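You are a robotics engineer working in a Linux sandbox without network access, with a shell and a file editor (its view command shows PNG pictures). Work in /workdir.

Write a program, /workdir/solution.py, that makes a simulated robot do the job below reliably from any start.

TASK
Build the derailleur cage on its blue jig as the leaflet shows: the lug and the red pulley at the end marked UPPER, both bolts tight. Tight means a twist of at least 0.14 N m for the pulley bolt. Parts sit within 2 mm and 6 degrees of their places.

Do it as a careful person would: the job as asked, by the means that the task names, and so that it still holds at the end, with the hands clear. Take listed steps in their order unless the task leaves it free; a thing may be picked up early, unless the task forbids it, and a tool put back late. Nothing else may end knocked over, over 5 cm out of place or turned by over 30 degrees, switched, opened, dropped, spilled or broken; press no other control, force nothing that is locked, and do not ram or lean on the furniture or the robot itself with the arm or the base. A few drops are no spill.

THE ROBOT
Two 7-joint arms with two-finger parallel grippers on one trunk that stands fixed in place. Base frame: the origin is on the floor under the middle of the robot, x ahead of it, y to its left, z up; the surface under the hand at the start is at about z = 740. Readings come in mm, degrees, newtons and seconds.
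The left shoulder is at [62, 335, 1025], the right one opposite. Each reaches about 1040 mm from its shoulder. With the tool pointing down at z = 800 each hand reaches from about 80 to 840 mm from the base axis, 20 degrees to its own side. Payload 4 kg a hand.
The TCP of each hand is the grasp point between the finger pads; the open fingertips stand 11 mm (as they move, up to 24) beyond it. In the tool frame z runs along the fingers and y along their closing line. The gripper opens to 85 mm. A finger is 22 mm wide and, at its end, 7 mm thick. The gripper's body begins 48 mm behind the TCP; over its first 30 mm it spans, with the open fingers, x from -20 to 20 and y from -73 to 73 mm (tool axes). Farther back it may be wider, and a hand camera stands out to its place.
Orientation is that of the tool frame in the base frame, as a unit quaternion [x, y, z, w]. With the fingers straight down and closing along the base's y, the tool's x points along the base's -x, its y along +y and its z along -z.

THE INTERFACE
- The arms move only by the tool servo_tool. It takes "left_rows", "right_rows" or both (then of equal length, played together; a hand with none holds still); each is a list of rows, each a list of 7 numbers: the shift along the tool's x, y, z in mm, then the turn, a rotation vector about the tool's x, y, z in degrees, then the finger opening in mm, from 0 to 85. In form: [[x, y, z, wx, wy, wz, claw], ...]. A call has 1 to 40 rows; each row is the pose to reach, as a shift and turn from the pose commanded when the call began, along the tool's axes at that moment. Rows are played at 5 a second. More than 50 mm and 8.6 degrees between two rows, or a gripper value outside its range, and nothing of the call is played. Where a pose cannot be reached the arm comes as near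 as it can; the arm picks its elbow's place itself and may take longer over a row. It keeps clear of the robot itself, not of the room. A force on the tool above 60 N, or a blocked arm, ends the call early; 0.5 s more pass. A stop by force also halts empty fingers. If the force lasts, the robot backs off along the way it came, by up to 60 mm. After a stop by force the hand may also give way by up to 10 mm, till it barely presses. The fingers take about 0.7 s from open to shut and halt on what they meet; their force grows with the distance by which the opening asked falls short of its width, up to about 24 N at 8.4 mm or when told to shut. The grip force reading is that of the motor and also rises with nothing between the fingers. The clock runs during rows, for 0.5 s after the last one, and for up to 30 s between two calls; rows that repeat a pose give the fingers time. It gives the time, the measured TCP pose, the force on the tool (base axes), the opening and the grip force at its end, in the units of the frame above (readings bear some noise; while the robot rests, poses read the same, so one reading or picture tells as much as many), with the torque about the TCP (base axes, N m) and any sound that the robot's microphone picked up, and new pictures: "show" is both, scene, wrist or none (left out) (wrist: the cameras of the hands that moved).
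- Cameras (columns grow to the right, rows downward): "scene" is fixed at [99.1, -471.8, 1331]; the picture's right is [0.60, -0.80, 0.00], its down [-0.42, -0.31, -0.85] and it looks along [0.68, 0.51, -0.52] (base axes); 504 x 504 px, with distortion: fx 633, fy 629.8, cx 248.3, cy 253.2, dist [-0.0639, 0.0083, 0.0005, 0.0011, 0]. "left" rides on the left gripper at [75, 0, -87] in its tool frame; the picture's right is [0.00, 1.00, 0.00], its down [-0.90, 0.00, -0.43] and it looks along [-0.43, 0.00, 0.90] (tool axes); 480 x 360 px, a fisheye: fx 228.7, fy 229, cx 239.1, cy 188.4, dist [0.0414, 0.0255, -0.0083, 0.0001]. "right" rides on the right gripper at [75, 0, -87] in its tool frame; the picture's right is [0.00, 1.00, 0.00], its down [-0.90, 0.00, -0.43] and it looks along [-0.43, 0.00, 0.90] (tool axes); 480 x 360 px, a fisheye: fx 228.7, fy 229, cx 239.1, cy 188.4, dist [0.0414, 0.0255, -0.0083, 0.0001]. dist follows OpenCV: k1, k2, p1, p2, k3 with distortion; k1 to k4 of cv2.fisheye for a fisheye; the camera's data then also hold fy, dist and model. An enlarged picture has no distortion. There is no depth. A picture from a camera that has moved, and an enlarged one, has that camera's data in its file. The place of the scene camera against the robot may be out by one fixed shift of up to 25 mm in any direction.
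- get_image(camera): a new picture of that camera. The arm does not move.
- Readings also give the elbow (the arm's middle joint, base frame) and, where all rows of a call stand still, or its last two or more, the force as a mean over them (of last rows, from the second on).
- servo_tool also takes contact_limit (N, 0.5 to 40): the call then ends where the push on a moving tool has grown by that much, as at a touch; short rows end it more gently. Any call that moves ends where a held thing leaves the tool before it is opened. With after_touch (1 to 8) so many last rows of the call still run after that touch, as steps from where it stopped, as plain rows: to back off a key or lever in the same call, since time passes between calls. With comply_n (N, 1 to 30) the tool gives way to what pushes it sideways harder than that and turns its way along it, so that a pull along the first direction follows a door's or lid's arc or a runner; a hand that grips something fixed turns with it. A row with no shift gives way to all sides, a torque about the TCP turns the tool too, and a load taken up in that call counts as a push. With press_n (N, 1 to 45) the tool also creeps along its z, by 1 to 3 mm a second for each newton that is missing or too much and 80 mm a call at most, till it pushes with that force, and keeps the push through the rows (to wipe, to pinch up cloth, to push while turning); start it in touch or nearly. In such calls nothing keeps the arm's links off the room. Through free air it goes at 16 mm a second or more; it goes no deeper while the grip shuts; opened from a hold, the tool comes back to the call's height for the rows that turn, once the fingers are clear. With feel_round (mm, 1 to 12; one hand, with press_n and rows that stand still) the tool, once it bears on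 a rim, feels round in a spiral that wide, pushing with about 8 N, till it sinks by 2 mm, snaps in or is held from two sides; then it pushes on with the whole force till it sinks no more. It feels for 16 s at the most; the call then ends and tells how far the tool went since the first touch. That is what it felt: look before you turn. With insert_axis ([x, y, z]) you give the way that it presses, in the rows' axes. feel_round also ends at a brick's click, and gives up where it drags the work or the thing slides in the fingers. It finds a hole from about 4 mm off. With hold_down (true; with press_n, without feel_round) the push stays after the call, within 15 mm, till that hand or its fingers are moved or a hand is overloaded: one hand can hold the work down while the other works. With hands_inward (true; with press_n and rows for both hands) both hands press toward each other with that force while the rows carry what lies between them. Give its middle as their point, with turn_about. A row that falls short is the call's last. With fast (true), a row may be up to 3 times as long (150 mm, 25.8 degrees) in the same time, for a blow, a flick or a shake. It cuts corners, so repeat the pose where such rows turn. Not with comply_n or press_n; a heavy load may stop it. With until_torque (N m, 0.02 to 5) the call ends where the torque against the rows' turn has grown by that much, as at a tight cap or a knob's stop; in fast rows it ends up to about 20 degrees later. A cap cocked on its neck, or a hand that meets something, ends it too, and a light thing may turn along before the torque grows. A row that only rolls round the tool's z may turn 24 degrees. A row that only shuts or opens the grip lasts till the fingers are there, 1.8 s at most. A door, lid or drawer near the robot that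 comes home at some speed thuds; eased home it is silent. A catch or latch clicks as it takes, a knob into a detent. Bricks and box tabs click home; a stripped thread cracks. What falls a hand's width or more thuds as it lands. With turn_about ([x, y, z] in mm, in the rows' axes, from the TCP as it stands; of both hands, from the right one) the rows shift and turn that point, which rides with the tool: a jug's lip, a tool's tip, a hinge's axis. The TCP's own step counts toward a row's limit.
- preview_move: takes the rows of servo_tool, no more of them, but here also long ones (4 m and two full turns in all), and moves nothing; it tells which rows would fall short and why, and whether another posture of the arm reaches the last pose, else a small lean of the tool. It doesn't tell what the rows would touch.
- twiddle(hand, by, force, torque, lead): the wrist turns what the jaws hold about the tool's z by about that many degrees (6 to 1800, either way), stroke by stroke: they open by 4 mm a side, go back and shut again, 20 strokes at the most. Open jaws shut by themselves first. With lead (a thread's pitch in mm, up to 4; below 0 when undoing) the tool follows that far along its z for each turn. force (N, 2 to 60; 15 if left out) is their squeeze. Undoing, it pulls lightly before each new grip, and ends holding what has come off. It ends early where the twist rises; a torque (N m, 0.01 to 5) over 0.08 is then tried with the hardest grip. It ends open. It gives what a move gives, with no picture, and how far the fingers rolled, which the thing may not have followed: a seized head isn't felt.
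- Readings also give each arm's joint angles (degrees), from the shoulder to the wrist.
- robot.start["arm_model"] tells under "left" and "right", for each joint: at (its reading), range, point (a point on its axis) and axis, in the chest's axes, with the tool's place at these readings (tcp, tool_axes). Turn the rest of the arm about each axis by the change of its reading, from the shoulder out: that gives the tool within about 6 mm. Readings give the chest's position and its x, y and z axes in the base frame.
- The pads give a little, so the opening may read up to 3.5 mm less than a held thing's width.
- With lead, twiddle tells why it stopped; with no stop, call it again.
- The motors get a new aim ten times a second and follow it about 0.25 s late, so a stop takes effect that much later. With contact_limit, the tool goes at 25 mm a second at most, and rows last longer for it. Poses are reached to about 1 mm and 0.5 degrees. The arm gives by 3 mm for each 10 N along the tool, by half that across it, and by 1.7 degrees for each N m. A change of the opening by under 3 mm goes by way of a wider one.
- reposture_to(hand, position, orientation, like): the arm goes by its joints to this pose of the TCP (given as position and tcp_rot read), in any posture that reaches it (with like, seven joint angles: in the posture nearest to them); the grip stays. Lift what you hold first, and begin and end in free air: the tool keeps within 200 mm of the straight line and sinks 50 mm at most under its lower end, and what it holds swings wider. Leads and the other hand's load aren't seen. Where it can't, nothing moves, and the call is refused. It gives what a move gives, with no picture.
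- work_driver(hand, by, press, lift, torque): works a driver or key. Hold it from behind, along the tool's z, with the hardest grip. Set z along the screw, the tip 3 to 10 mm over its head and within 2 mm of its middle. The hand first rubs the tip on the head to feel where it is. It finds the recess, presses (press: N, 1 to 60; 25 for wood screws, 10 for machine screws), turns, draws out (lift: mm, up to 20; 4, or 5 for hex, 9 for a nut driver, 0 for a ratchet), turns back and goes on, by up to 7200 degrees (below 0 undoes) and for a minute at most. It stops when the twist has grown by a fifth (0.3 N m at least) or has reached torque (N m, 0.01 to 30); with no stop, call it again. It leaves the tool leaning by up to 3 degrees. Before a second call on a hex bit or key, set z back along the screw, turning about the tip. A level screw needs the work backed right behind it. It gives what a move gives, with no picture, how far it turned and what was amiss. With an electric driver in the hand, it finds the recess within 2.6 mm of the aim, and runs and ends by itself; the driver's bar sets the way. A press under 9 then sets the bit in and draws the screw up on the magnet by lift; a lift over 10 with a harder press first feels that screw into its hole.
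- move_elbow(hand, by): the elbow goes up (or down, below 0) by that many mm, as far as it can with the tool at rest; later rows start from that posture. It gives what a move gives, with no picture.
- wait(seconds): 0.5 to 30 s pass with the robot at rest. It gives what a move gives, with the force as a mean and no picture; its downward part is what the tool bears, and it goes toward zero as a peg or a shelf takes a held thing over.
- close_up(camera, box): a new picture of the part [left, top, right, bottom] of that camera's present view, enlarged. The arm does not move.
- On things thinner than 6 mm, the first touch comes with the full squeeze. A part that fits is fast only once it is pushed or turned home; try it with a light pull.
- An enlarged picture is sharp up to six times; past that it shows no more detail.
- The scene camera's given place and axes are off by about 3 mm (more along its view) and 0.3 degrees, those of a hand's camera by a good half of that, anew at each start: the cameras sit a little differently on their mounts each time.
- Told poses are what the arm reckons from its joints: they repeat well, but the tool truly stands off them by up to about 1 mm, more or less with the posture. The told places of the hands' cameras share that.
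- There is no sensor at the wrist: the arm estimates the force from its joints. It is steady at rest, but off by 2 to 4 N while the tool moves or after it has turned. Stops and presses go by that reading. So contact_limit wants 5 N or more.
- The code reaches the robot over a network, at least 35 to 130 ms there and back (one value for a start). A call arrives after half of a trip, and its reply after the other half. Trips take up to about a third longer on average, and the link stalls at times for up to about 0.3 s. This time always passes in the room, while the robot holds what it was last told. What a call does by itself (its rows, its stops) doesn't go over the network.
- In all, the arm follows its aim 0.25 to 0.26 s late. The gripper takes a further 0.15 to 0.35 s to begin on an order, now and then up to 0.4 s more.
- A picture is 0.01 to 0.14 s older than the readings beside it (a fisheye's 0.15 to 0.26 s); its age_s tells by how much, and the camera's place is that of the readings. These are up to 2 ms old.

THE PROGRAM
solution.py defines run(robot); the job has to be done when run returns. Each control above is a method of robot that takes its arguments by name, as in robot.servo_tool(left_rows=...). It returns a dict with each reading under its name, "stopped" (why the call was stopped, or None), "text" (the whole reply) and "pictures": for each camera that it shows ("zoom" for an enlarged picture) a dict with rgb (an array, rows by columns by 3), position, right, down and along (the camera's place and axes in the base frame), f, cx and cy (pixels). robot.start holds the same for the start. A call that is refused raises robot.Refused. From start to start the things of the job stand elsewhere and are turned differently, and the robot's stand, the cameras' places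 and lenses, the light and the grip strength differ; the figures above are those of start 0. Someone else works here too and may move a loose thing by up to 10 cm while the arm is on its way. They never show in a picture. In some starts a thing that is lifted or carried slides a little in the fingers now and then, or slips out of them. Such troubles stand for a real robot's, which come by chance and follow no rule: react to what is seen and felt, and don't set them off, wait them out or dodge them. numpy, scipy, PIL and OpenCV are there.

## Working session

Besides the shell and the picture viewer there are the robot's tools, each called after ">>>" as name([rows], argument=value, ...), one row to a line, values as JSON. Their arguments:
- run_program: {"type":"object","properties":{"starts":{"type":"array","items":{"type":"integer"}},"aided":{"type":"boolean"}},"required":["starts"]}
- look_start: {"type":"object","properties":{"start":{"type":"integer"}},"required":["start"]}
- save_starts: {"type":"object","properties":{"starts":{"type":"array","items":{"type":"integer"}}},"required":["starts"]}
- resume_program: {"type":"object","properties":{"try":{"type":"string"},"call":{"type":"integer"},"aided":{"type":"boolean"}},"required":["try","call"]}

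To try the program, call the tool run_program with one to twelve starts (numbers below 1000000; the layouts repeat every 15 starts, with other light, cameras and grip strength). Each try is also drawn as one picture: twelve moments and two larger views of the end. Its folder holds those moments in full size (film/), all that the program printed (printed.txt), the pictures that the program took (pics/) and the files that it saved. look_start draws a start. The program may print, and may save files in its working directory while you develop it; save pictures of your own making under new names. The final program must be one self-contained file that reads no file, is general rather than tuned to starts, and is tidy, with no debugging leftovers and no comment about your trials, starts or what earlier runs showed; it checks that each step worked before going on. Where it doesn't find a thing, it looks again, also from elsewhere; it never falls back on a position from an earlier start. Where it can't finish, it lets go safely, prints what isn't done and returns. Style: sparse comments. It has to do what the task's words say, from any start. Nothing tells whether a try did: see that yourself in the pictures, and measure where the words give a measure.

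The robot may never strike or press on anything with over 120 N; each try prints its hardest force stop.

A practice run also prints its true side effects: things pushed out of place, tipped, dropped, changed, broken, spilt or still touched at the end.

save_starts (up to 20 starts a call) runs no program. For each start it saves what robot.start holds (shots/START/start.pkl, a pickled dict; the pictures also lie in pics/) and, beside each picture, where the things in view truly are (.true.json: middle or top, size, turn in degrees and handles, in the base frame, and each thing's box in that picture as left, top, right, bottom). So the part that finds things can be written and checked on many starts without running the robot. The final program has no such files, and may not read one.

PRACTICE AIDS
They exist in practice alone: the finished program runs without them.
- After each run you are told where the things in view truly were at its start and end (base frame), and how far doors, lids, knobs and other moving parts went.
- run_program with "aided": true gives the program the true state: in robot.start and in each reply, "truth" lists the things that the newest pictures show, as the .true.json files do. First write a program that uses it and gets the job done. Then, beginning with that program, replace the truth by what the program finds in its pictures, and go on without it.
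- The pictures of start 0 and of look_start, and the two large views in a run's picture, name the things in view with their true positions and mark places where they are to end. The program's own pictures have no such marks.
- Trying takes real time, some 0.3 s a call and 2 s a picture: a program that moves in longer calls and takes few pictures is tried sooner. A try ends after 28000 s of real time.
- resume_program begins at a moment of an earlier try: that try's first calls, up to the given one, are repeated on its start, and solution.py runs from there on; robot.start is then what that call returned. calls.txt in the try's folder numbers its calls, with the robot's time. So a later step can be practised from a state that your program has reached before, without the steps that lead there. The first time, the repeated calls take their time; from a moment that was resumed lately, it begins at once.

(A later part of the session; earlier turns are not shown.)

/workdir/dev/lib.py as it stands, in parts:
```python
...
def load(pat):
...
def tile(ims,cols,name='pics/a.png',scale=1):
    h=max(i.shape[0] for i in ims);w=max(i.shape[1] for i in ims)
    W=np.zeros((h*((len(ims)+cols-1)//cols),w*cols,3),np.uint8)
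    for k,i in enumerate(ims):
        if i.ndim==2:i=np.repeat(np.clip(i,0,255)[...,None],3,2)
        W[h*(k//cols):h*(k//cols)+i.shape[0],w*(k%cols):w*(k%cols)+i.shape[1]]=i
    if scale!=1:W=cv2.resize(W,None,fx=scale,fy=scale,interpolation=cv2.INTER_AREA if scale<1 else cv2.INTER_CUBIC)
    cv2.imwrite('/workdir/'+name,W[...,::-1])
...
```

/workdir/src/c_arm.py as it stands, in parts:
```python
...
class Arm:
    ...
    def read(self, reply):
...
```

```bash
cd /workdir; cat src/e_bench.py src/f_find.py src/z_debug.py
```

```text
# ---------------------------------------------------------------- the jig, the trays and what stands around

TABLE = 740.
DRIVER_TUBE, TUBE_TOP, DRIVER_LENGTH = (70., -48.), 53.5, 135.5
PARTS_TRAY = [*(disc(-72, y, 5.6, 0, TRAY_REST) for y in (-57, -19, 19, 57)),
              *(disc(-38, y, 5, 0, TRAY_REST) for y in (-40, 40)),
              *(disc(10, y, 9, 0, TRAY_REST) for y in (-38, 40)),
              *(disc(68, y, 4, 0, 23) for y in (15, 55)), disc(*DRIVER_TUBE, 10, 0, TUBE_TOP)]
PLATE_TRAY = [Solid(Pose((x, y, 0)), (half, 3.8, TRAY_REST)) for x, half in ((-50, 20), (45, 15.5)) for y in (-27, 27)]


class Trouble(Exception):
    pass


def cool_patches(view, centre, half, excess):
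    """Outlines of the large areas that are bluer than the wood, each with whether it is darker too."""
    top, held = view.from_above(centre, half, 2.)
    if held.mean() < .05:
        return []
    rgb = smooth(top.rgb, .8) + 10
    coolness = np.log(rgb[..., 2] / rgb[..., 0])
    mask = held & (coolness > np.percentile(coolness[held], 25) + excess)
    mask &= (rgb[..., 0] < 255) | (rgb[..., 2] > 230)
    wood = np.median(rgb[..., 0][held & ~mask])
    filled = np.zeros(mask.shape, np.uint8)
    cv2.drawContours(filled, outer_contours(mask), -1, 1, -1)
    patches, neck = [], np.ones((15, 15), np.uint8)
    for core in outer_contours(cv2.erode(filled, neck)):
        inside = cv2.dilate(cv2.drawContours(np.zeros_like(filled), [core], -1, 1, -1), neck) > 0
        patches.append((top.on_plane(outer_contours(inside)[0][:, 0], centre[2])[:, :2].astype(np.float32),
                        np.median(rgb[..., 0][inside]) < .7 * wood))
    return patches


def rectangle(patch):
    middle, sides, yaw = cv2.minAreaRect(patch)
    return Pose((*middle, TABLE), rot((yaw + 90 * (sides[1] > sides[0])) * EZ)), vec(max(sides), min(sides)) / 2


def slabs(views, centre, window, half, excesses):
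    """Rough poses of the rectangles of that size."""
    found = []
    for view in views:
        for excess in excesses:
            for patch, _ in cool_patches(view, centre, window, excess):
                pose, size = rectangle(patch)
                found.append((norm(size - half), pose))
    poses = []
    for error, pose in sorted(found, key=lambda entry: entry[0]):
        if error < 11 and all(gap(pose.p, other.p) > 30 for other in poses):
            poses.append(pose)
    return poses


def fit_slab(views, outline, pose):
    return fit_pose(colour_sights(views), outline, pose, (9, 9, .01, .01, .01, 5), (6, 4, 2, 1.2), 8.)


def brightness(views, points):
    values = [sample(view.rgb, view.project(points))[view.shows(points)] for view in views]
    return float(np.vstack([*values, np.zeros((1, 3))]).mean())


def labelled_end_first(views, base):
    """The jig's frame: seen from the side of the labels, UPPER (x) is on the left."""
    labels = np.array([(x * side, y, JIG_BASE) for side in (-1, 1) for x in range(32, 62, 2) for y in range(19, 29)])
    frames = [base, base @ Pose(R=rot(180 * EZ))]
    return max(frames, key=lambda frame: brightness(views, frame(labels)))


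def neighbour_solids(patch, dark, toward):
    """A long edge that faces the work is the foot of a standing card; another dark patch is a tray of tall things."""
    hull = cv2.approxPolyDP(cv2.convexHull(patch), 4, True)[:, 0]
    corners = np.c_[hull, np.full(len(hull), TABLE)]
    a, b = max(zip(corners, np.roll(corners, -1, 0)), key=lambda edge: np.cross(edge[1] - toward, edge[0] - toward)[2])
    if norm(b - a) > 250:
        frame = Pose((a + b) / 2, rot(heading(b - a) * EZ) @ rot(-20 * EX))
        return [Solid(frame @ Pose((0, 75, 140)), (norm(b - a) / 2 + 8, 75, 146))]
    pose, half = rectangle(patch)
    return [Solid(pose, (*half, 120))] if dark else []


class Bench:
    """What is known to stand where."""

    def __init__(self, jig, plate_tray, parts_tray, views):
        self.jig, self.plate_tray, self.parts_tray = jig, plate_tray, parts_tray
        self.slabs = [Solid(jig, (*JIG_HALF, JIG_BASE)),
                      Solid(plate_tray, (*TRAY_HALF, TRAY_TOP)), Solid(parts_tray, (*TRAY_HALF, TRAY_TOP))]
        on_jig = [Solid(Pose(), (17, 7.5, JIG_SEAT))] + [disc(x, 0, 11, 0, JIG_SEAT) for x in (-POST_X, POST_X)]
        self.fixed = self.slabs + [Solid(Pose(jig.p - 50 * EZ), (2000, 2000, 50))]
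        for frame, solids in ((jig, on_jig), (plate_tray, PLATE_TRAY), (parts_tray, PARTS_TRAY)):
            self.fixed += [solid.moved(frame) for solid in solids]
        self.driver = [disc(*DRIVER_TUBE, 16, TRAY_TOP + 60, TRAY_TOP + DRIVER_LENGTH).moved(parts_tray)]
        self.screws = [disc(*(slab.half[:2] - 7.5) * (x, y), 4, 0, slab.half[2] + 2).moved(slab.pose)
                       for slab in self.slabs for x in (-1, 1) for y in (-1, 1)]
        self.loose, self.fitted = [], []
        for view in views:
            self.add_neighbours(view)

    def add_neighbours(self, view):
        own = np.array([slab.pose.p + 10 * EZ for slab in self.slabs])
        for patch, dark in cool_patches(view, self.jig.p + 100 * EX, vec(250, 480), .25):
            self.fixed += [solid for solid in neighbour_solids(patch, dark, self.jig.p) if solid.distance(own).min() > 70]

    def solids(self, loose=True):
        parts = self.fitted + (self.loose if loose else [])
        return self.fixed + self.driver + [solid for part in parts for solid in part.solids]

    def floor_at(self, point):
        return TABLE + max([0.] + [slab.half[2] for slab in self.slabs if slab.distance(at_height(point, TABLE)) < 0])


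# ---------------------------------------------------------------- finding the parts

SEARCH_LEVEL, LIKELY, SURE = TABLE + 16, .52, .65


def upright(kind, R):
    """Of the attitudes that look alike, the one with the part's axis up."""
    return R @ rot(180 * EX) if R[2, 2] < 0 and kind not in (BOLT, OUTER) else R


def levelled(R):
    return rot(heading(R[:, 0] + np.cross(R[:, 1], EZ)) * EZ)


def fit_part(views, kind, pose, spread):
    pixel = 1 / min(view.scale(pose.p) for view in views)
    reaches = np.maximum((1.2, .7, .4, .25), pixel * vec(4, 3, 2, 2))
    return fit_pose(colour_sights(views), kind.outline, pose, spread, reaches)[0]


def agreement(views, kind, pose, span=.6):
    return float(np.mean([slide_search(view, kind.outline, [pose], span, kind.contrast)[0][0] for view in views]))


def settled(bench, kind, pose):
    """Puts a measured pose down on the surface next to it."""
    hull = pose(kind.hull)
    lowest = hull[hull[:, 2].argmin()]
    rise = min((height - lowest[2] for height in (TABLE, bench.floor_at(lowest), bench.floor_at(pose.p),
                                                  TABLE + TRAY_REST)), key=abs)
    return pose.shifted(rise * EZ) if abs(rise) < 3 else pose


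def stable(bench, kind, pose):
    """Whether something bears the part; a tilted one needs that on both sides."""
    hull = pose(np.vstack([kind.hull, kind.hull * (.5, .5, 1)]))
    borne = hull[clearance(bench.solids(loose=False), hull) < 2.5]
    if len(borne) == 0 or not 7 < tilt_of(pose.axis) < 75:
        return len(borne) > 0
    return np.ptp(borne[:, 2]) > 5 and borne[:, 2].min() < TABLE + TRAY_TOP + 2


def triangulate(bench, views, kind, guess, span):
    """How well the part fits two pictures, and its pose."""
    poses = [Pose(guess.p, R) for R in kind.resting + kind.leaning
             if not kind.is_plate or abs(wrap(heading(R[:, 0]) - guess.yaw, 180)) < 7]
    matches = zip(*(slide_search(view, kind.outline, poses, span, kind.contrast) for view in views))
    guesses = []
    for (score, pose), (other_score, other) in matches:
        point, miss = crossing([view.pose.p for view in views], [pose.p, other.p])
        guesses.append((score + other_score - .2 * max(miss - .7, 0), Pose(point, pose.R)))
    fits = []
    for flat in (True, False):
        ranked = sorted((guess for guess in guesses if (abs(guess[1].axis[2]) > .999) == flat), key=lambda g: -g[0])
        for _, guess in ranked[:1 if flat else 3]:
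            pose = fit_part(views, kind, guess, (3, 3, 3, *[.01 if flat else 15] * 2, 5))
            pose.R = upright(kind, pose.R)
            if flat or 7 < tilt_of(pose.axis) < 173:
                score, pose = agreement(views, kind, pose), settled(bench, kind, pose)
                fits.append((score - .03 * (not flat) - .15 * (not stable(bench, kind, pose)), pose))
    return best_of(fits)


def central(views, point):
    return min(views, key=lambda view: abs(view.project(point) - view.size / 2).max())


def large_hints(view, kind):
    attitudes = kind.resting + kind.leaning[:len(kind.leaning) // 2]
    hits = sightings(view, kind.outline, attitudes, SEARCH_LEVEL, kind.reach / 45, kind.contrast, .22)
    return sorted(hits, key=lambda hit: -hit[0])[:4]


def small_hints(spots, kind):
    """Spots of about the part's size, and the ends of larger ones, where it may touch something else."""
    hints = []
    for spot in spots:
        pose, (long, short) = rectangle(spot)
        spare = long - kind.width / 2
        if -.15 * kind.width - 1 < spare < 12 and short > .12 * kind.width:
            for shift in (0, -spare, spare) if spare > 2.5 else (0,):
                place = at_height(pose(shift * EX), SEARCH_LEVEL)
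                hints.append((short / long - abs(spare) / 3, Pose(place - kind.solids[0].half[2] * EZ)))
    return hints


def paired(bench, eyes, hints):
    """Where hints from two stations meet, the likeliest first."""
    places = []
    for score, pose in hints[0]:
        for other_score, other in hints[1]:
            if gap(pose.p, other.p) < 25:
                place, miss = crossing(eyes, [pose.p, other.p])
                if miss < 2.5 and -8 < place[2] - bench.floor_at(place) < 55:
                    places.append((score + other_score - .1 * miss, Pose(place, pose.R)))
    return [pose for _, pose in sorted(places, key=lambda entry: -entry[0])]


def inventory(bench, stations, wanted):
    """The loose parts in the pictures from two stations: of each a wide picture, then enlarged ones."""
    spots = [[spot for view in views[1:] for spot in bright_spots(view, SEARCH_LEVEL)] for views in stations]
    known = bench.screws + [solid for part in bench.fitted for solid in part.solids]
    found = []
    for kind, count in wanted.items():
        hints = [large_hints(views[0], kind) if kind.is_large else small_hints(seen, kind)
                 for views, seen in zip(stations, spots)]
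        tried = []
        for guess in paired(bench, [views[0].pose.p for views in stations], hints):
            if count == 0 or len(tried) > 15:
                break
            if (any(gap(guess.p, place) < 3 for place in tried) or clearance(bench.fixed, guess.p) < -6
                    or clearance(known, guess.p + np.outer(np.arange(0, 5), EZ)).min() < .5):
                continue
            tried.append(guess.p)
            views = [views[0] if kind.is_large else central(views[1:], guess.p) for views in stations]
            score, pose = triangulate(bench, views, kind, guess, 3 + kind.reach / 20)
            note('   seen', kind.name, pose.p, tilt_of(pose.axis), pose.yaw, score)  #D
            if score > LIKELY and clearance(bench.fixed + known, pose.p) > 0:
                found.append((score, Part(kind, pose)))
                if score > SURE:
                    known, count = known + found[-1][1].solids, count - 1
    parts = []
    for _, part in sorted(found, key=lambda entry: -entry[0] - .2 * entry[1].kind.is_large):
        apart = all(clearance(other.solids, at_height(part.pose.p, other.pose.p[2])) > 0 for other in parts)
        if apart and sum(other.kind is part.kind for other in parts) < wanted[part.kind]:
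            parts.append(part)
    return parts


import pickle as _pk, time as _time
np.set_printoptions(precision=2, suppress=True, linewidth=200)
_N = [0]; _LOG = []
def note(*a):
    print(f'[{_N[0]}]', *[round(x, 2) if isinstance(x, float) else x for x in a], flush=True)
def keep(tag, **data):
    with open('keep.pkl', 'ab') as f: _pk.dump((_N[0], tag, _plain(data)), f)
def _plain(x):
    if isinstance(x, Pose): return ('Pose', x.p, x.R)
    if isinstance(x, View): return ('View', {k: _plain(v) for k, v in x.__dict__.items() if not k.startswith('_')})
    if isinstance(x, dict): return {k: _plain(v) for k, v in x.items()}
    if isinstance(x, list): return [_plain(v) for v in x]
    return x
def _filled(r):
    st = dict(r.start); st['pictures'] = dict(st.get('pictures') or {})
    for c in ('left', 'right', 'scene'):
        if c not in st['pictures']: st['pictures'][c] = r.get_image(camera=c)['pictures'][c]; _N[0] += 1
    return st
class Counted:
    def __init__(s, r):
        s._r = r; s.start = _filled(r); s.Refused = r.Refused; s.truth = r.start.get('truth')
    def __getattr__(s, n):
        f = getattr(s._r, n)
        def call(**k):
            _N[0] += 1
            r = f(**k)
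            if r.get('truth'): s.truth = r['truth']
            extra = [l for l in r['text'].split('\n') if not l.startswith(('time_s', 'left_', 'right_', 'chest', 'left joints', 'right joints')) and 'of its own' not in l and l.strip()]
            if extra and n not in ('preview_move', 'get_image'): note('  ' + n, ' | '.join(extra).replace('the force on the tool changed by as much as was asked; the commanded pose now lies on the row\'s line, as far along as the tool got', 'touch'))
            return r
        return call
def quiet(): print('.'+' '*2100+'.')
```

```bash
cd /workdir; cat dev/lib.py dev/t2.py dev/e14.py dev/e3lib.py dev/e3.py
```

```text
import glob,pickle,sys,os
for f in sorted(glob.glob('/workdir/src/[a-z]_*.py')): exec(compile(open(f).read(),f,'exec'))
def keep(*a,**k):pass
def _un(x):
    if isinstance(x,tuple) and x and isinstance(x[0],str) and x[0]=='Pose': return Pose(x[1],x[2])
    if isinstance(x,tuple) and x and isinstance(x[0],str) and x[0]=='View':
        v=View.__new__(View);v.__dict__.update(_un(x[1]));v._cache={};return v
    if isinstance(x,dict): return {k:_un(v) for k,v in x.items()}
    if isinstance(x,list): return [_un(v) for v in x]
    return x
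def load(pat):
    out=[]
    for fn in sorted(glob.glob(f'/workdir/runs/{pat}/keep.pkl')):
        with open(fn,'rb') as f:
            while True:
                try:n,t,d=pickle.load(f)
                except (EOFError,pickle.UnpicklingError):break
                d=_un(d);d['n']=n;d['tag']=t;d['run']=fn.split('/')[-2];out.append(d)
    return out
def ortho(v,c,hx,hy,res,z=None,grid=None,gain=1):
    X,Y=np.meshgrid(c[0]+hx-np.arange(0,2*hx,res),c[1]+hy-np.arange(0,2*hy,res),indexing='ij')
    u=v.project(np.stack([X,Y,X*0+(c[2] if z is None else z)],-1));im=np.clip(sample(v.rgb,u)*v.inside(u)[...,None].astype(float)*gain,0,255).astype(np.uint8)
    im=np.ascontiguousarray(im)
    if grid:
        for x in np.arange(-(hx//grid)*grid,hx,grid):
            for y in np.arange(-(hy//grid)*grid,hy,grid): cv2.circle(im,(int(round((hy-y)/res)),int(round((hx-x)/res))),1+(x==0 and y==0),(0,255,0),-1)
    return im
def tile(ims,cols,name='pics/a.png',scale=1):
    h=max(i.shape[0] for i in ims);w=max(i.shape[1] for i in ims)
    W=np.zeros((h*((len(ims)+cols-1)//cols),w*cols,3),np.uint8)
    for k,i in enumerate(ims):
        if i.ndim==2:i=np.repeat(np.clip(i,0,255)[...,None],3,2)
        W[h*(k//cols):h*(k//cols)+i.shape[0],w*(k%cols):w*(k%cols)+i.shape[1]]=i
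    if scale!=1:W=cv2.resize(W,None,fx=scale,fy=scale,interpolation=cv2.INTER_AREA if scale<1 else cv2.INTER_CUBIC)
    cv2.imwrite('/workdir/'+name,W[...,::-1])
def draw(v,pts,col=(0,255,0),im=None,text=None):
    im=v.rgb.copy() if im is None else im
    for u in v.project(np.asarray(pts)[:,:3]):
        if v.inside(u):cv2.circle(im,(int(round(u[0])),int(round(u[1]))),1,col,-1)
    if text:cv2.putText(im,text,(4,18),0,.6,(255,255,0),2)
    return im
def crop(v,c,r,n=200):
    s=v.scale(c);u=v.project(c);k=n/(2*r*s)
    im=cv2.warpAffine(v.rgb,np.array([[k,0,n/2-k*u[0]],[0,k,n/2-k*u[1]]]),(n,n),flags=cv2.INTER_CUBIC)
    cc=(v.centre-u)*k+n/2
    return View(dict(rgb=im,f=v.f[0]*k,fy=v.f[1]*k,cx=cc[0],cy=cc[1]),v.pose,v.hand,v.opening)
def overlay(v,kind,p,r=None,n=240,text=None):
    o=kind.outline if hasattr(kind,'outline') else kind
    w=crop(v,p.p,r or kind.reach+4,n);im=w.rgb.copy()
    for u in w.project(placed(o(p.local(v.pose.p)),p)[:,:3]):
        if w.inside(u,1):im[int(round(u[1])),int(round(u[0]))]=(0,255,0);im[int(round(u[1]))+1,int(round(u[0]))]=(0,160,0)
    if text:cv2.putText(im,text,(3,13),0,.45,(255,255,0),1)
    return im
NM={'dust shield':SHIELD,'pulley bush':BUSH,'pulley bolt':BOLT,'upper pulley':RED,'lower pulley':PURPLE,'outer cage plate':OUTER,'inner cage plate':INNER}
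KN={k.name:k for k in NM.values()}
exec(open('dev/lib.py').read())
import time
V=len(sys.argv)>2
if not V:
    def note(*a):SC.append((a[1].split()[-1][:3],round(a[-1],2)))
NM={'dust shield':SHIELD,'pulley bush':BUSH,'pulley bolt':BOLT,'upper pulley':RED,'lower pulley':PURPLE,'outer cage plate':OUTER,'inner cage plate':INNER}
IMS=[];_tr=triangulate
def triangulate(b,views,kind,g,span):
    s,p=_tr(b,views,kind,g,span)
    if kind.name in os.environ.get('K','').split(',') and s>.3:IMS.extend(overlay(v,kind,p,text=f'{s:.2f} t{tilt_of(p.axis):.0f} z{p.p[2]:.0f}',n=int(os.environ.get('N',160))) for v in views)
    return s,p
for fn in sorted(glob.glob(f'runs/{sys.argv[1]}')):
    S=load(fn[5:]);TT=[d for d in S if d['tag']=='truth'][0];J=TT['J']
    over=[d['views'] for d in S if d['tag']=='over'][0];t=time.time()
    js=[fit_slab(over,jig_base_outline,p) for p in slabs(over,vec(640,0,746),vec(300,550),JIG_HALF,(1.,1.15,1.3))]
    jig=labelled_end_first(over,js[0][0])
    ts=[fit_slab(over,tray_outline,p)[0] for p in slabs(over,jig.p+6*EZ,vec(250,400),TRAY_HALF,(.3,.45))]
    ts=[Pose(p.p,rot(wrap(p.yaw,180)*EZ)) for p in sorted(ts,key=lambda p:-p.p[1])]
    sv=[d for d in S if d['tag']=='survey']
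    B=Bench(jig,ts[0],ts[1],over+[d['full'] for d in sv])
    print(fn,len(ts),[(np.round(s.pose([0,-s.half[1],-140])[:2]-J[:2]),round(s.half[0]),round(s.pose.yaw)) for s in B.fixed[22:] if s.half[2]>130])
    SC=[];P=inventory(B,sv[0]['stations'],{OUTER:1,INNER:1})+inventory(B,sv[1]['stations'],{PURPLE:1,RED:1,SHIELD:4,BUSH:2,BOLT:2})
    out=[]
    for p in P:
        t_=min([x for x in TT['things'] if NM.get(x['name']) is p.kind],key=lambda x:gap(x['centre'],p.pose.p))
        c=p.pose({BOLT:(0,0,-4.5),OUTER:(4.4,-3,5.5)}.get(p.kind,(0,0,0)));e=c-t_['centre'];tl=tilt_of(p.pose.axis)
        out.append(f"{p.kind.name.split()[-1][:3]} {norm(e[:2]):.1f}/{e[2]:.1f}"+(f" t{tl:.0f}({t_['tilt']})" if tl>1 or t_['tilt']%180 else '')+(f" y{wrap(p.pose.yaw-t_['yaw']-180,360 if p.kind is OUTER else 180):.1f}" if p.kind.is_plate else ''))
    print('   ',len(P),' | '.join(out),round(time.time()-t));print('    ',*[f'{a}{b}' for a,b in SC])
if IMS:tile(IMS,1920//IMS[0].shape[0])
def run(robot):
    robot=Counted(robot)
    L=Arm(robot,'left');R=Arm(robot,'right')
    L.calibrate();R.calibrate()
    T={}
    def tr():
        for t in robot.truth:T[(t['name'],round(t['centre'][0]/4),round(t['centre'][1]/4))]=t
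    tr();over=[]
    for A in (L,R):
        A.move(Pose([520,200*A.side,1010],tool_axes(0,30)),settle=2);over.append(A.look());tr();note(A.joints)
    keep('over',views=over)
    js=[fit_slab(over,jig_base_outline,p) for p in slabs(over,vec(640,0,746),vec(300,550),JIG_HALF,(1.,1.15,1.3))]
    jig=labelled_end_first(over,js[0][0]);J=jig.p-[8,0,0];note(jig.p,jig.yaw,len(js))
    def park(A):A.move(Pose([400,360*A.side,1000],tool_axes(0)))
    def survey(A,c,small):
        S=[]
        for o in ((-70,0),(-70,-130*A.side)):
            Rr=tool_axes(0,25);A.move(Pose(c+[*o,290]-Rr@CAMERA_MOUNT.p,Rr),settle=2);note(A.joints)
            S.append([A.zoom(c,170 if small else 125)]+[A.zoom(c+[x,y,0],75) for x in (-115,0,115) for y in (-115,0,115) if small])
        keep('survey',stations=S,full=A.look());tr()
    park(R);survey(L,J+[18,185,10],False);park(L)
    survey(R,J+[48,-170,10],True)
    keep('truth',things=list(T.values()),J=J)
    quiet()
def grasp_pose(kind, c, yaw, lean, under):
    s,co=np.sin(np.radians(abs(lean))),np.cos(np.radians(lean))
    d=min(11,max(3.5,(under+.5)/max(s,1e-3)))
    local=vec((d-11)*np.sign(lean),0,tip_length(kind.width-1)-(kind.half+under-d*s)/co)
    R=tool_axes(yaw,lean)
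    return Pose(c-R@local,R)
def shots(A,kind,pose):
    if kind.is_plate: return [A.zoom(pose([s*38,0,3]),30) for s in (-1,1)]
    return [A.zoom(pose.p,kind.reach+6)]
def measure(A,kind,pose,tag,sp=(5,5,.3,.1,.1,3),span=4):
    vs=shots(A,kind,pose)
    p=slide_search(vs[0],kind.outline,[pose],span)[0][1]
    p,sh=fit_pose(colour_sights(vs),kind.outline,p,sp)
    keep(tag,kind=kind.name,views=vs,guess=pose,fit=p);note(tag,kind.name,p.p,'d',p.p-pose.p,p.yaw,tilt_of(p.axis),sh)
    return p,vs[0].hand
def pick(A,kind,guess,yaw,lean,under):
    g=grasp_pose(kind,guess.p,yaw,lean,under)
    A.move(Pose(at_height(A.aim.p,max(A.aim.p[2],850)),A.aim.R),Pose(at_height(g.p,850),g.R),g.shifted(25*EZ),claw=kind.width+10,settle=1)
    p,_=measure(A,kind,guess,'pre')
    g=grasp_pose(kind,p.p,yaw+(wrap(p.yaw-guess.yaw) if kind.is_plate else 0),lean,under)
    A.move(g.shifted(12*EZ),g,step=5,contact_limit=8)
    A.grip(0,0);note('gripped',A.opening,A.force,A.pose.p-g.p)
    held=A.pose.inverse()@p;held.p[1]=0
    A.shift(25*EZ,step=8,settle=1)
    q,h=measure(A,kind,A.pose@held,'lifted',(5,5,.3,.5,.5,3))
    note('held',held.p,(h.inverse()@q).p,A.opening)
    return h.inverse()@q
def posts(A,base):
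    vs=[A.zoom(base([s*POST_X,0,POST_TOP]),12) for s in (-1,1)]
    p=slide_search(vs[0],post_mouths,[base],2.5)[0][1]
    p,sh=fit_pose([(v,smooth(v.rgb.mean(2),.8)) for v in vs],post_mouths,p,(3,3,3,.01,.01,2))
    keep('posts',views=vs,fit=p);note('posts',p.p,p.yaw,sh)
    return p
def lower(A,kind,held,seat,R,entry,clear):
    def at(h):return Pose(seat.p+h*EZ-R@held.p,R)
    A.move(at(entry+20),at(entry+3),settle=1,step=20)
    q,h=measure(A,kind,A.pose@held,'hover',(5,5,.3,.5,.5,3));held=h.inverse()@q
    if kind.is_plate:R=seat.R@held.R.T
    A.move(at(entry+1.5),at(clear),step=1.5,contact_limit=8,pressing=True)
    note('lowered',A.pose(held.p)-seat.p,A.force,A.opening)
    measure(A,kind,A.pose@held,'down',(5,5,.3,.5,.5,3))
    A.grip(kind.width+6,kind.width+6)
    A.shift(30*EZ,step=10,settle=1)
    return measure(A,kind,Pose(seat.p,(A.pose@held).R),'after',(3,3,3,.5,.5,3))[0]
def place(A,kind,held,base,side,z,entry,clear,yaw=0,lean=0):
    R=tool_axes(yaw,lean);seat=base([side*POST_X,0,z])
    look=Pose(base([side*POST_X,0,POST_TOP])-R@vec(40,0,60),R)
    A.move(Pose(at_height(A.aim.p,look.p[2]),A.aim.R),look,settle=2,step=25)
    base=posts(A,base)
    lower(A,kind,held,Pose(base([side*POST_X,0,z]),base.R),R,entry,clear)
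    return base
def truth(robot):
    robot.get_image(camera='scene')
    for t in robot.truth:
        if abs(t['centre'][1]-130)<70 and t['name']!='leaflet':note('T',t['name'],t['centre'],t['yaw'],t['tilt'],t['foot_top_z'])
def run(robot):
    robot=Counted(robot)
    L=Arm(robot,'left');R=Arm(robot,'right')
    L.calibrate();R.calibrate()
    R.move(Pose([480,-380,1000],tool_axes(0)))
    L.move(Pose([560,280,950],tool_axes(-90)))
    Z=lambda p,y=0:Pose(p,rot(y*EZ))
    held=pick(L,OUTER,Z([598,310,761.5],90),-90,0,6)
    jig=Z([638,130,740],90)
    L.move(Pose(at_height(L.aim.p,840),L.aim.R),Pose([590,170,840],tool_axes(-90)),settle=2)
    vs=[L.zoom(jig([x,0,34]),22) for x in (0,-46,46)]
    jig,sh=fit_pose(colour_sights(vs),jig_outline,slide_search(vs[0],jig_outline,[jig],3)[0][1],(3,3,1,.01,.01,1));note('jig',jig.p,jig.yaw,sh);keep('jig',views=vs,fit=jig)
    seat=jig.shifted((JIG_SEAT+1.5)*EZ)
    base=lower(L,OUTER,held,seat,seat.R@held.R.T,7.5,0)
    base=Z(base.p,base.yaw)
    for side,y in ((1,2),(-1,-36)):
        base=place(L,SHIELD,pick(L,SHIELD,Z([576,y,760.8]),0 if y>0 else -60,0,3),base,side,2.3,11,3.6)
    for side,y in ((1,-15),(-1,-95)):
        base=place(L,BUSH,pick(L,BUSH,Z([610,y,762.5]),0,0,1.5),base,side,5.6,9.4,2)
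    base=place(L,RED,pick(L,RED,Z([658,-15,762.5],180),8.2,0,5),base,1,5.6,9.4,.5,8.2)
    base=place(L,PURPLE,pick(L,PURPLE,Z([658,-93,762.5],180),-62.3,15,7),base,-1,5.6,9.4,.5,-30,15)
    for side,y in ((1,-74),(-1,-112)):
        base=place(L,SHIELD,pick(L,SHIELD,Z([576,y,760.8]),-60,0,1.5),base,side,8.9,4.4,.8)
    truth(robot)
    held=pick(L,INNER,Z([698,314,761.5],93),-87,0,3.5)
    L.move(Pose(at_height(L.aim.p,850),L.aim.R),Pose([580,170,850],tool_axes(-90)),settle=2)
    base=posts(L,base);seat=base.shifted(11.2*EZ)
    lower(L,INNER,held,seat,seat.R@held.R.T,2.8,-.3)
    truth(robot)
    held=pick(L,BOLT,Z([740,66,752]),-40,15,1)
    place(L,BOLT,held,base,1,POST_TOP+12-5,5,0,-20,15)
    truth(robot)
```

```bash
cd /workdir; cat dev/e7.py dev/e10.py dev/e12.py; ls runs; ls runs/024*; cat shots/0/pics/000_scene.true.json | head -c 3500
```

```text
def byaw(robot,cam='right'):
    robot.get_image(camera=cam)
    return [(t['name'][:9],t['centre'],t['yaw'],t['tilt'],t['foot_top_z']) for t in robot.truth if t['name'] in('pulley bolt','outer cage plate','hex driver')]
def strokes(A,c,n,z0,lo=-100,hi=140):
    for k in range(n):
        A.move(Pose(at_height(c,z0),tool_axes(hi)),claw=16)
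        A.grip(0,0)
        z0-=.8*(hi-lo)/360
        A.move(Pose(at_height(c,max(z0,814.6)),tool_axes(lo)),pressing=True)
        A.grip(16,16);z0=max(z0,814.6)
        note(byaw(A.robot,A.name))
def run(robot):
    robot=Counted(robot)
    L=Arm(robot,'left');L.claw=14;R=Arm(robot,'right');R.calibrate()
    L.lens.pose=Pose(CAMERA_MOUNT.p+[-1.17,1.01,-1.83],rot([-.03,-.07,.12])@CAMERA_MOUNT.R)
    L.shift(80*EZ);L.move(Pose([520,380,950],tool_axes(0)),claw=85)
    Z=lambda p,y=0:Pose(p,rot(y*EZ))
    d=vec(718,-103,0)
    R.move(Pose([600,-100,980],tool_axes(10)),Pose([700,0,900],tool_axes(5,20)))
    held=pick(R,BOLT,Z([759,-34,752]),5,20,1)
    base=Z([638,130,775.5],89)
    base=place(R,BOLT,held,base,-1,POST_TOP+12-5,5,0,40,20)
    c=base([-POST_X,0,0])
    R.move(Pose(at_height(c,840),tool_axes(40)))
    strokes(R,c,10,819)
    R.shift(40*EZ)
def byaw(robot,cam='left'):
    robot.get_image(camera=cam)
    return [(t['name'][:3],t['centre'][:2],t['yaw'],t['tilt'],t['foot_top_z'][0]) for t in robot.truth if t['name'] in('pulley bolt','outer cage plate','hex driver') and (t['centre'][1]>100 or t['name'][0]=='h')]
def bit_outline(eye):
    toward=heading(eye)
    out=level(toward+90)
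    return np.vstack([line(2.15*s*out+1.5*EZ,2.15*s*out+16*EZ,14,s*out) for s in (-1,1)]+[arc((0,0,0),2.1,12,toward-50,toward+50)])
def head_top(eye):
    return arc((0,0,0),2.75,30,hole=True)
def run(robot):
    robot=Counted(robot)
    R=Arm(robot,'right');R.claw=16;L=Arm(robot,'left')
    R.lens.pose=Pose(CAMERA_MOUNT.p+[2.1,-.87,-2],rot([.06,-.02,-.06])@CAMERA_MOUNT.R)
    L.lens.pose=Pose(CAMERA_MOUNT.p+[-1.17,1.01,-1.83],rot([-.03,-.07,.12])@CAMERA_MOUNT.R)
    th=27
    T=tool_axes(20,th);d=vec(717,-103,748.5);g=Pose(d+90*EZ-5*T[:,2],T)
    R.move(Pose([600,40,930],T),claw=45)
    R.move(g.shifted(85*EZ),g,step=15,settle=1)
    R.grip(0,0,0);tip=R.pose.local(d);note(R.opening,byaw(robot,'right'))
    R.shift(65*EZ,step=6);note(R.opening,byaw(robot,'right'))
    keep('own',views=[R.look()])
    c=vec(639,176,794.5);TL=tool_axes(0,20)
    L.move(Pose(c+[0,195,190]-TL@CAMERA_MOUNT.p,TL),claw=0,settle=2)
    v=L.zoom(c,10);head,sh=fit_pose([(v,smooth(v.rgb.mean(2),.8))],head_top,slide_search(v,head_top,[Pose(c)],3)[0][1],(3,3,.01,.01,.01,.01));note('head',head.p,sh)
    keep('head',views=[v],fit=head)
    yaw=45
    def at(h):T=tool_axes(yaw,th);return Pose(c+h*EZ-T@tip,T)
    def see():
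        v=L.zoom(head.p,10);g=Pose(R.pose(tip))
        p,sh=fit_pose([(v,-smooth(v.rgb.mean(2),.8))],bit_outline,slide_search(v,bit_outline,[g],4)[0][1],(5,5,.01,2,2,.01));keep('bit',views=[v],fit=p,guess=g)
        note('bit',p.p-head.p,'guess',g.p-head.p,sh,p.axis);return p.p
    R.move(at(20),at(4),settle=2);note(R.joints,byaw(robot))
    tip=R.pose.local(see());c=head.p.copy()
    R.move(at(2),settle=2);tip=R.pose.local(see())
    R.move(at(-4),step=1,contact_limit=7,pressing=True);note(R.force);see()
    for k in range(14):
        tip=R.pose.local(see())
        yaw+=5
        R.move(at(-2.5),pressing=True,settle=1);note(yaw,R.pose(tip)-c,R.force,*byaw(robot))
        if (R.pose(tip)-c)[2]<-1.7:break
    R.move(at(-6),step=1,contact_limit=7,pressing=True);note(R.pose(tip)-c,R.force,byaw(robot));h=(R.pose(tip)-c)[2]-1.5
    for k in range(11):
        yaw-=5
        R.move(at(h),pressing=True,settle=1);note(yaw,R.yaw_of(R.pose.R),R.pose(tip)-c,R.force,R.torque[2],R.opening,*byaw(robot))
    see()
    yaw+=6;R.move(at(h),pressing=True,settle=1);note(R.force,byaw(robot))
    R.move(at(3),step=1,settle=1);note(R.force,byaw(robot));see()
def byaw(robot,cam='left'):
    robot.get_image(camera=cam)
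    return [(t['name'][:3],t['centre'][:2],t['yaw'],t['tilt'],t['foot_top_z'][0]) for t in robot.truth if t['name'] in('pulley bolt','outer cage plate','hex driver') and (t['centre'][1]>100 or t['name'][0]=='h')]
def bit_outline(eye):
    toward=heading(eye)
    out=level(toward+90)
    return np.vstack([line(2.15*s*out+1.5*EZ,2.15*s*out+16*EZ,14,s*out) for s in (-1,1)]+[arc((0,0,0),2.1,12,toward-50,toward+50)])
def head_top(eye):
    return arc((0,0,0),2.75,30,hole=True)
def run(robot):
    robot=Counted(robot)
    R=Arm(robot,'right');R.claw=0
    c=vec(639.4,176,792);tip=R.pose.local(c);P=R.pose
    def at(a,h=0):T=rot(a*EZ)@P.R;return Pose(c+h*EZ-T@tip,T)
    note(byaw(robot));y0=R.yaw
    R.play([at(-a) for a in np.arange(2,41,2)],[0]*20,pressing=True,until_torque=.25);a=R.yaw-y0;note(a,R.yaw_of(R.pose.R)-y0,R.torque,*byaw(robot))
    while a>-80:
        a-=6
        R.move(at(a,-1),pressing=True,settle=1);note(a,R.yaw_of(R.pose.R)-y0,R.pose(tip)-c,R.force,R.torque[2],R.opening,R.reply['right_grasp_force'],*byaw(robot))
    a+=12;R.move(at(a,-1),pressing=True,settle=1);note(R.force,byaw(robot))
    R.move(at(a,7),step=1,settle=1);note(R.pose(tip)-c,R.force,byaw(robot))
    quiet()
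002_start10
003_start10
004_start10
005_start10
006_start0
006_start10
006_start3
006_start5
006_start7
006_start8
007_start10
008_start10
009_start10
010_start10
011_start10
012_start10
013_start0
013_start10
013_start3
014_start10
015_start10
016_start10
017_start10
018_start10
019_start10
020_start10
021_start10
022_start10
023_start1
023_start11
023_start13
023_start2
023_start4
023_start6
023_start7
023_start8
024_start0
024_start1
024_start11
024_start13
024_start2
024_start4
024_start5
024_start6
024_start8
024_start9
runs/024_start0:
calls.txt
film
film.png
keep.pkl
pics
printed.txt
solution.py

runs/024_start1:
calls.txt
film
film.png
keep.pkl
pics
printed.txt
solution.py

runs/024_start11:
calls.txt
film
film.png
keep.pkl
pics
printed.txt
solution.py

runs/024_start13:
calls.txt
film
film.png
keep.pkl
pics
printed.txt
solution.py

runs/024_start2:
calls.txt
film
film.png
keep.pkl
pics
printed.txt
solution.py

runs/024_start4:
calls.txt
film
film.png
keep.pkl
pics
printed.txt
solution.py

runs/024_start5:
calls.txt
film
film.png
keep.pkl
pics
printed.txt
solution.py

runs/024_start6:
calls.txt
film
film.png
keep.pkl
pics
printed.txt
solution.py

runs/024_start8:
calls.txt
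film
film.png
keep.pkl
pics
printed.txt
solution.py

runs/024_start9:
calls.txt
film
film.png
keep.pkl
pics
printed.txt
solution.py
{"time_s": 0.0, "things": [{"name": "outer cage plate", "centre": [651.0, 164.0, 767.0], "size": [133.0, 38.0, 14.0], "yaw": -90.0, "tilt": 0, "foot_top_z": [760.0, 774.0], "box": [105, 270, 167, 307]}, {"name": "inner cage plate", "centre": [739.0, 167.0, 761.0], "size": [118.0, 26.0, 3.0], "yaw": -95.0, "tilt": 0, "foot_top_z": [760.0, 763.0], "box": [145, 250, 198, 279]}, {"name": "upper pulley", "centre": [708.0, -165.0, 762.0], "size": [49.0, 49.0, 5.0], "yaw": -90.0, "tilt": 0, "foot_top_z": [760.0, 765.0], "box": [314, 338, 349, 362]}, {"name": "pulley bush", "centre": [660.0, -165.0, 762.0], "size": [12.0, 12.0, 5.0], "yaw": -90.0, "tilt": 0, "foot_top_z": [760.0, 765.0], "box": [309, 364, 318, 373]}, {"name": "dust shield", "centre": [626.0, -148.0, 761.0], "size": [20.0, 20.0, 2.0], "yaw": -90.0, "tilt": 0, "foot_top_z": [760.0, 762.0], "box": [281, 372, 296, 384]}, {"name": "dust shield", "centre": [626.0, -224.0, 761.0], "size": [20.0, 20.0, 2.0], "yaw": -90.0, "tilt": 0, "foot_top_z": [760.0, 762.0], "box": [330, 396, 347, 409]}, {"name": "lower pulley", "centre": [708.0, -243.0, 762.0], "size": [57.0, 57.0, 5.0], "yaw": -90.0, "tilt": 0, "foot_top_z": [760.0, 765.0], "box": [360, 358, 405, 388]}, {"name": "pulley bush", "centre": [662.0, -192.0, 750.0], "size": [12.0, 12.0, 5.0], "yaw": -94.0, "tilt": 0, "foot_top_z": [748.0, 753.0], "box": [326, 379, 335, 387]}, {"name": "dust shield", "centre": [626.0, -186.0, 761.0], "size": [20.0, 20.0, 2.0], "yaw": -90.0, "tilt": 0, "foot_top_z": [760.0, 762.0], "box": [305, 384, 320, 396]}, {"name": "dust shield", "centre": [626.0, -262.0, 761.0], "size": [20.0, 20.0, 2.0], "yaw": -90.0,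 "tilt": 0, "foot_top_z": [760.0, 762.0], "box": [357, 409, 374, 423]}, {"name": "pulley bolt", "centre": [808.0, -134.0, 747.0], "size": [8.0, 8.0, 15.0], "yaw": -80.0, "tilt": 0, "foot_top_z": [740.0, 755.0], "box": [345, 310, 350, 320]}, {"name": "nineteen tooth sprocket", "centre": [628.0, -406.0, 788.0], "size": [81.0, 81.0, 2.0], "yaw": 90.0, "tilt": 90, "foot_top_z": [748.0, 829.0], "box": [449, 423, 507, 486]}, {"name": "seventeen tooth sprocket", "centre": [683.0, -406.0, 784.0], "size": [73.0, 73.0, 2.0], "yaw": 90.0, "tilt": 90, "foot_top_z": [747.0, 821.0], "box": [470, 400, 508, 443]}, {"name": "fifteen tooth sprocket", "centre": [628.0, -522.0, 780.0], "size": [65.0, 65.0, 2.0], "yaw": 90.0, "tilt": 90, "foot_top_z": [747.0, 813.0]}, {"name": "twenty-five tooth sprocket", "centre": [737.0, -407.0, 801.0], "size": [105.0, 105.0, 2.0], "yaw": 90.0, "tilt": 91, "foot_top_z": [748.0, 853.0], "box": [487, 372, 508, 406]}, {"name": "twenty-one tooth sprocket", "centre": [683.0, -522.0, 793.0], "size": [89.0, 89.0, 2.0], "yaw": 90.0, "tilt": 90, "foot_top_z": [747.0, 838.0]}]}
```

```bash
cd /workdir; cat > /tmp/v.py <<'E'
exec(open('dev/lib.py').read())
ims=[]
for s in (0,1):
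    S=load(f'024_start{s}')
    ims+=[v.rgb for v in S[0]['views']]+[d['stations'][0][0].rgb for d in S if d['tag']=='survey']
tile(ims,4)
E
python3 /tmp/v.py; cat runs/008_start10/printed.txt | cut -c1-170 | head -130
```

```text
[2] calibration left 0.99 [-1.17  1.01 -1.83] [ 0.03  0.07 -0.12]
[4] calibration right 0.95 [ 2.04 -0.86 -1.91] [-0.07 -0.02  0.06]
[10] pre outer plate [598.81 310.05 761.35] d [ 0.81  0.05 -0.15] 90.14 0.03 0.96
[12] gripped 19.9 [ 0.1 -1.2  0. ] [0.99 0.55 0.78]
[15] lifted outer plate [599.69 309.1  786.14] d [ 0.39 -0.25  0.09] 90.36 0.1 0.81
[15] held [ 0.49  0.   17.75] [ 1.46 -0.27 17.72] 19.9
[19] jig [638.71 129.99 741.26] 89.95 0.59
[22] hover outer plate [638.71 130.37 787.65] d [-0.18  0.06 -0.02] 90.27 0.37 0.86
[23] lowered [-0.13 -0.03 -0.77] [ 0.9 -0.4  2. ] 19.9
[25] down outer plate [638.88 130.34 776.23] d [0.3  0.37 0.25] 90.17 0.44 0.89
[29] after outer plate [638.54 130.11 775.55] d [-0.17  0.12 -1.2 ] 89.69 0.09 0.94
[31] pre dust shield [576.13   3.21 760.6 ] d [ 0.13  1.21 -0.2 ] 0.0 0.02 0.67
[33] gripped 19.9 [-0.2 -0.7 -0.4] [ 0.07 -0.61 -0.06]
[35] lifted dust shield [576.77   4.14 785.77] d [0.24 0.64 0.17] 0.02 0.23 0.76
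[35] held [-0.07  0.   20.6 ] [ 0.11  0.01 20.44] 19.9
[38] posts [639.16 130.71 775.5 ] 89.63 1.0
[40] hover dust shield [639.94 177.22 792.33] d [0.12 0.42 0.18] -0.0 0.51 0.75
[41] lowered [ 0.17 -0.1   3.7 ] [-0.5 -1.1  0.5] 19.9
[42] down dust shield [639.6  177.18 781.61] d [-0.03  0.57  0.11] -0.05 0.72 0.71
[45] after dust shield [639.43 176.3  777.15] d [-0.03 -0.4  -0.66] 0.0 0.23 0.84
[47] pre dust shield [575.85 -35.94 760.67] d [-0.15  0.06 -0.13] 0.0 0.02 0.74
[49] gripped 19.6 [ 0.9 -0.8  1.2] [-0.05 -0.06 -0.54]
[51] lifted dust shield [575.94 -35.96 786.49] d [-0.15 -0.29 -0.08] 0.01 0.38 0.68
[51] held [-0.11  0.   20.13] [ 0.46 -0.05 20.01] 19.6
[54] posts [639.04 130.8  775.4 ] 89.3 1.0
[56] hover dust shield [638.66  84.29 791.43] d [0.1  0.04 0.24] 60.15 0.5 0.7
[57]   servo_tool stopped in row 8 (left hand): touch
[57] lowered [ 0.68  0.33 11.16] [-0.4  0.3  0.5] 19.6
[58] down dust shield [639.39  85.55 788.95] d [0.23 0.42 0.09] 60.29 0.84 0.71
[61] after dust shield [635.91  88.68 780.65] d [-2.57  3.88  2.95] 60.18 0.53 0.26
[63] pre bush [610.73 -15.06 762.64] d [ 0.73 -0.06  0.14] 0.09 0.0 0.94
[65] gripped 11.9 [ 0.4  0.3 -0.5] [-0.13  0.06 -0.34]
[67] lifted bush [610.82 -14.55 788.15] d [-0.4  -0.09  0.01] 0.07 0.19 0.73
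[67] held [ 0.21  0.   20.25] [-0.2 -0.  20.3] 11.9
[70] posts [639.28 129.92 776.25] 89.31 0.85
[72] hover bush [640.25 176.25 794.2 ] d [ 0.17  0.05 -0.2 ] 0.14 0.34 0.71
[73] lowered [-0.17  0.28  1.48] [ 0.1 -0.3 -0.1] 11.9
[74] down bush [636.34 176.14 783.25] d [-3.32 -0.07 -0.08] 0.2 0.39 0.47
[77] after bush [640.37 175.96 782.69] d [0.54 0.04 0.84] 0.14 0.44 0.91
[79] pre bush [610.56 -95.13 762.67] d [ 0.56 -0.13  0.17] 0.13 0.0 0.96
[81] gripped 11.9 [1.9 0.7 1.6] [ 0.04  0.23 -0.47]
[83] lifted bush [610.93 -94.82 788.26] d [-0.33  0.08 -0.02] 0.13 0.07 0.76
[83] held [-0.12  0.   20.13] [-0.34  0.01 20.05] 11.9
[86] posts [638.89 129.75 776.  ] 88.83 0.77
[88] hover bush [637.77  84.07 794.28] d [ 0.12 -0.06 -0.16] 0.19 0.16 0.71
[89] lowered [ 0.15 -0.03  1.68] [-1.1 -0.8  2.1] 11.9
[90] down bush [634.32  83.93 783.28] d [-3.79  0.2  -0.01] 0.22 0.18 0.4
[93] after bush [638.53  83.78 781.74] d [0.58 0.03 0.13] 0.36 0.3 0.64
[95] pre red pulley [658.93 -14.92 762.93] d [0.93 0.08 0.43] -179.97 0.03 0.82
[97] gripped 48.6 [-1.4 -0.6  0.3] [ 0.27 -0.88 -0.09]
[99] lifted red pulley [659.08 -15.76 788.8 ] d [ 0.23 -0.07  0.27] 179.86 0.42 0.81
[99] held [-0.12  0.   13.97] [-0.14  0.11 13.78] 48.6
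[102] posts [639.05 129.9  775.7 ] 89.18 1.0
[104] hover red pulley [639.88 175.84 794.06] d [0.04 0.17 0.24] 179.99 0.58 0.9
[105] lowered [ 0.44 -0.01  2.92] [-1.9  1.   5.2] 48.6
[106] down red pulley [639.98 175.82 784.36] d [-0.17 -0.06  0.14] 179.99 0.93 0.89
[109] after red pulley [640.79 175.92 783.47] d [1.08 0.03 2.17] -179.41 0.48 0.98
[111] pre purple pulley [657.52 -92.95 762.55] d [-0.48  0.05  0.05] -179.89 0.0 0.74
[113] gripped 56.3 [1.1 0.8 0.8] [ 0.56  0.14 -0.15]
[115] lifted purple pulley [657.27 -93.58 787.74] d [-0.54 -0.19  0.09] -179.83 0.12 0.81
[115] held [ 0.01  0.   12.97] [ 0.44 -0.02 13.1 ] 56.3
[118] posts [638.57 129.78 775.99] 89.06 1.0
[120] hover purple pulley [637.49  83.56 794.12] d [-0.24  0.01  0.05] -147.68 0.47 0.71
[121]   servo_tool stopped in row 9 (left hand): touch
[121] lowered [-0.11 -0.22  4.76] [-1.5  0.4  0.8] 56.3
[122] down purple pulley [637.58  83.44 786.48] d [-0.13 -0.13  0.14] -147.54 0.15 0.74
[125] after purple pulley [638.2   83.71 783.26] d [ 0.38 -0.07  1.67] -146.66 0.2 0.57
[127] pre dust shield [575.72 -74.   760.73] d [-0.28  0.   -0.07] 0.0 0.02 0.83
[129] gripped 19.6 [ 0.5 -0.2 -1.2] [-0.22  0.1  -0.1 ]
[131] lifted dust shield [575.48 -74.38 786.18] d [-0.32 -0.11 -0.16] 0.02 0.45 0.71
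[131] held [ 0.2   0.   22.07] [ 0.42 -0.06 22.13] 19.6
[134] posts [639.13 130.63 775.87] 89.16 1.0
[136] hover dust shield [640.22 176.51 792.12] d [ 0.15 -0.01 -0.15] 60.1 0.76 0.68
[137] lowered [-0.75 -0.39  0.48] [ 0.3 -1.   1.4] 19.6
[138] down dust shield [639.11 176.61 785.07] d [ 0.06  0.38 -0.18] 59.95 1.31 0.77
[141] after dust shield [639.44 176.42 785.1 ] d [-0.37 -0.2   0.33] 60.12 1.06 0.88
[143] pre dust shield [ 575.14 -112.21  760.71] d [-0.86 -0.21 -0.09] 0.0 0.01 0.75
[145] gripped 19.6 [0.4 0.5 0.9] [ 0.66  0.51 -0.38]
[147] lifted dust shield [ 575.37 -112.19  786.17] d [-0.15 -0.38 -0.14] 0.0 0.37 0.64
[147] held [ 0.08  0.   21.79] [ 0.5   0.06 21.77] 19.6
[150] posts [638.99 130.05 776.13] 88.8 1.0
[152] hover dust shield [637.83  84.51 792.73] d [-0.45  0.21 -0.2 ] 59.87 1.02 0.69
[153] lowered [-0.46  0.22  1.21] [0.4 1.5 1.3] 19.6
[154] down dust shield [638.31  84.2  786.36] d [ 0.74 -0.08  0.12] 59.86 0.59 0.58
[157] after dust shield [638.51  84.29 784.24] d [ 0.49  0.23 -0.79] 59.8 0.95 0.5
[158] T outer cage plate [641.0, 135.0, 781.0] -91.0 0 [774.0, 788.0]
[158] T upper pulley [639.0, 176.0, 781.0] -89.0 0 [779.0, 784.0]
[158] T dust shield [639.0, 176.0, 778.0] -91.0 0 [777.0, 779.0]
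[158] T dust shield [639.0, 177.0, 785.0] -30.0 0 [784.0, 786.0]
[158] T lower pulley [638.0, 85.0, 780.0] -57.0 7 [774.0, 787.0]
[158] T dust shield [635.0, 100.0, 778.0] -38.0 0 [777.0, 779.0]
[158] T dust shield [638.0, 84.0, 784.0] -31.0 8 [781.0, 787.0]
[161] pre inner plate [697.45 313.73 761.38] d [-0.55 -0.27 -0.12] 92.84 0.02 0.86
[163] gripped 19.9 [2.1 0.7 1.4] [-0.35 -0.13  0.15]
[166] lifted inner plate [696.93 313.72 786.81] d [-0.57  0.    0.13] 92.49 0.06 0.82
[166] held [-0.12  0.   19.62] [ 0.05 -0.07 19.45] 19.9
[169] posts [638.46 130.3  775.54] 89.53 1.0
[172] hover inner plate [638.05 130.42 793.04] d [-0.3  -0.36  0.1 ] 89.56 0.12 0.9
[173] lowered [-0.22 -0.24  0.58] [0.  0.8 2.9] 19.9
[175] down inner plate [638.08 130.37 787.37] d [-0.17  0.31  0.05] 89.48 0.16 0.85
[179] after inner plate [638.1  130.63 786.96] d [-0.37  0.33  0.22] 89.5 0.19 0.9
[180] T outer cage plate [641.0, 135.0, 781.0] -91.0 0 [774.0, 788.0]
[180] T inner cage plate [638.0, 131.0, 787.0] -91.0 0 [786.0, 789.0]
[180] T upper pulley [639.0, 176.0, 781.0] -90.0 0 [779.0, 784.0]
[180] T dust shield [639.0, 176.0, 778.0] -91.0 0 [777.0, 779.0]
[180] T dust shield [638.0, 177.0, 785.0] -30.0 0 [784.0, 786.0]
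[180] T lower pulley [638.0, 84.0, 780.0] -57.0 7 [774.0, 787.0]
[180] T dust shield [635.0, 100.0, 778.0] -38.0 0 [777.0, 779.0]
[180] T dust shield [638.0, 84.0, 785.0] -32.0 1 [783.0, 786.0]
[182] pre bolt [740.18  66.5  752.05] d [0.18 0.5  0.05] -0.11 0.0 0.84
[184] gripped 8.0 [-2.3  0.6 -0.8] [ 0.13 -0.02  0.28]
[186] lifted bolt [740.53  67.04 777.07] d [0.21 0.1  0.11] -0.05 0.09 0.58
[186] held [-5.4   0.   22.21] [-4.91  0.06 22.39] 8.0
[189] posts [639.17 130.67 776.36] 89.52 1.0
[191] hover bolt [640.66 176.2  803.6 ] d [ 0.73 -0.36 -0.01] 19.71 0.29 0.48
[192] lowered [ 0.77 -0.1   3.34] [-0.5 -1.   4.2] 8.0
[193] down bolt [640.22 176.66 799.23] d [-0.11  0.09  0.03] 19.67 0.54 0.5
[196] after bolt [640.93 175.83 798.69] d [ 1.37 -0.83  2.83] 19.74 0.2 0.67
[197] T outer cage plate [641.0, 135.0, 781.0] -91.0 0 [774.0, 788.0]
[197] T inner cage plate [638.0, 131.0, 787.0] -91.0 0 [786.0, 789.0]
[197] T upper pulley [639.0, 176.0, 781.0] -90.0 0 [779.0, 784.0]
[197] T pulley bush [639.0, 176.0, 781.0] -91.0 0 [779.0, 784.0]
[197] T dust shield [639.0, 176.0, 778.0] -91.0 0 [777.0, 779.0]
[197] T dust shield [639.0, 177.0, 785.0] -31.0 0 [784.0, 786.0]
[197] T lower pulley [637.0, 84.0, 780.0] -58.0 7 [774.0, 787.0]
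[197] T dust shield [634.0, 100.0, 778.0] -39.0 0 [777.0, 779.0]
[197] T dust shield [637.0, 84.0, 785.0] -32.0 1 [783.0, 786.0]
[197] T pulley bolt [639.0, 176.0, 792.0] -60.0 0 [784.0, 799.0]
```

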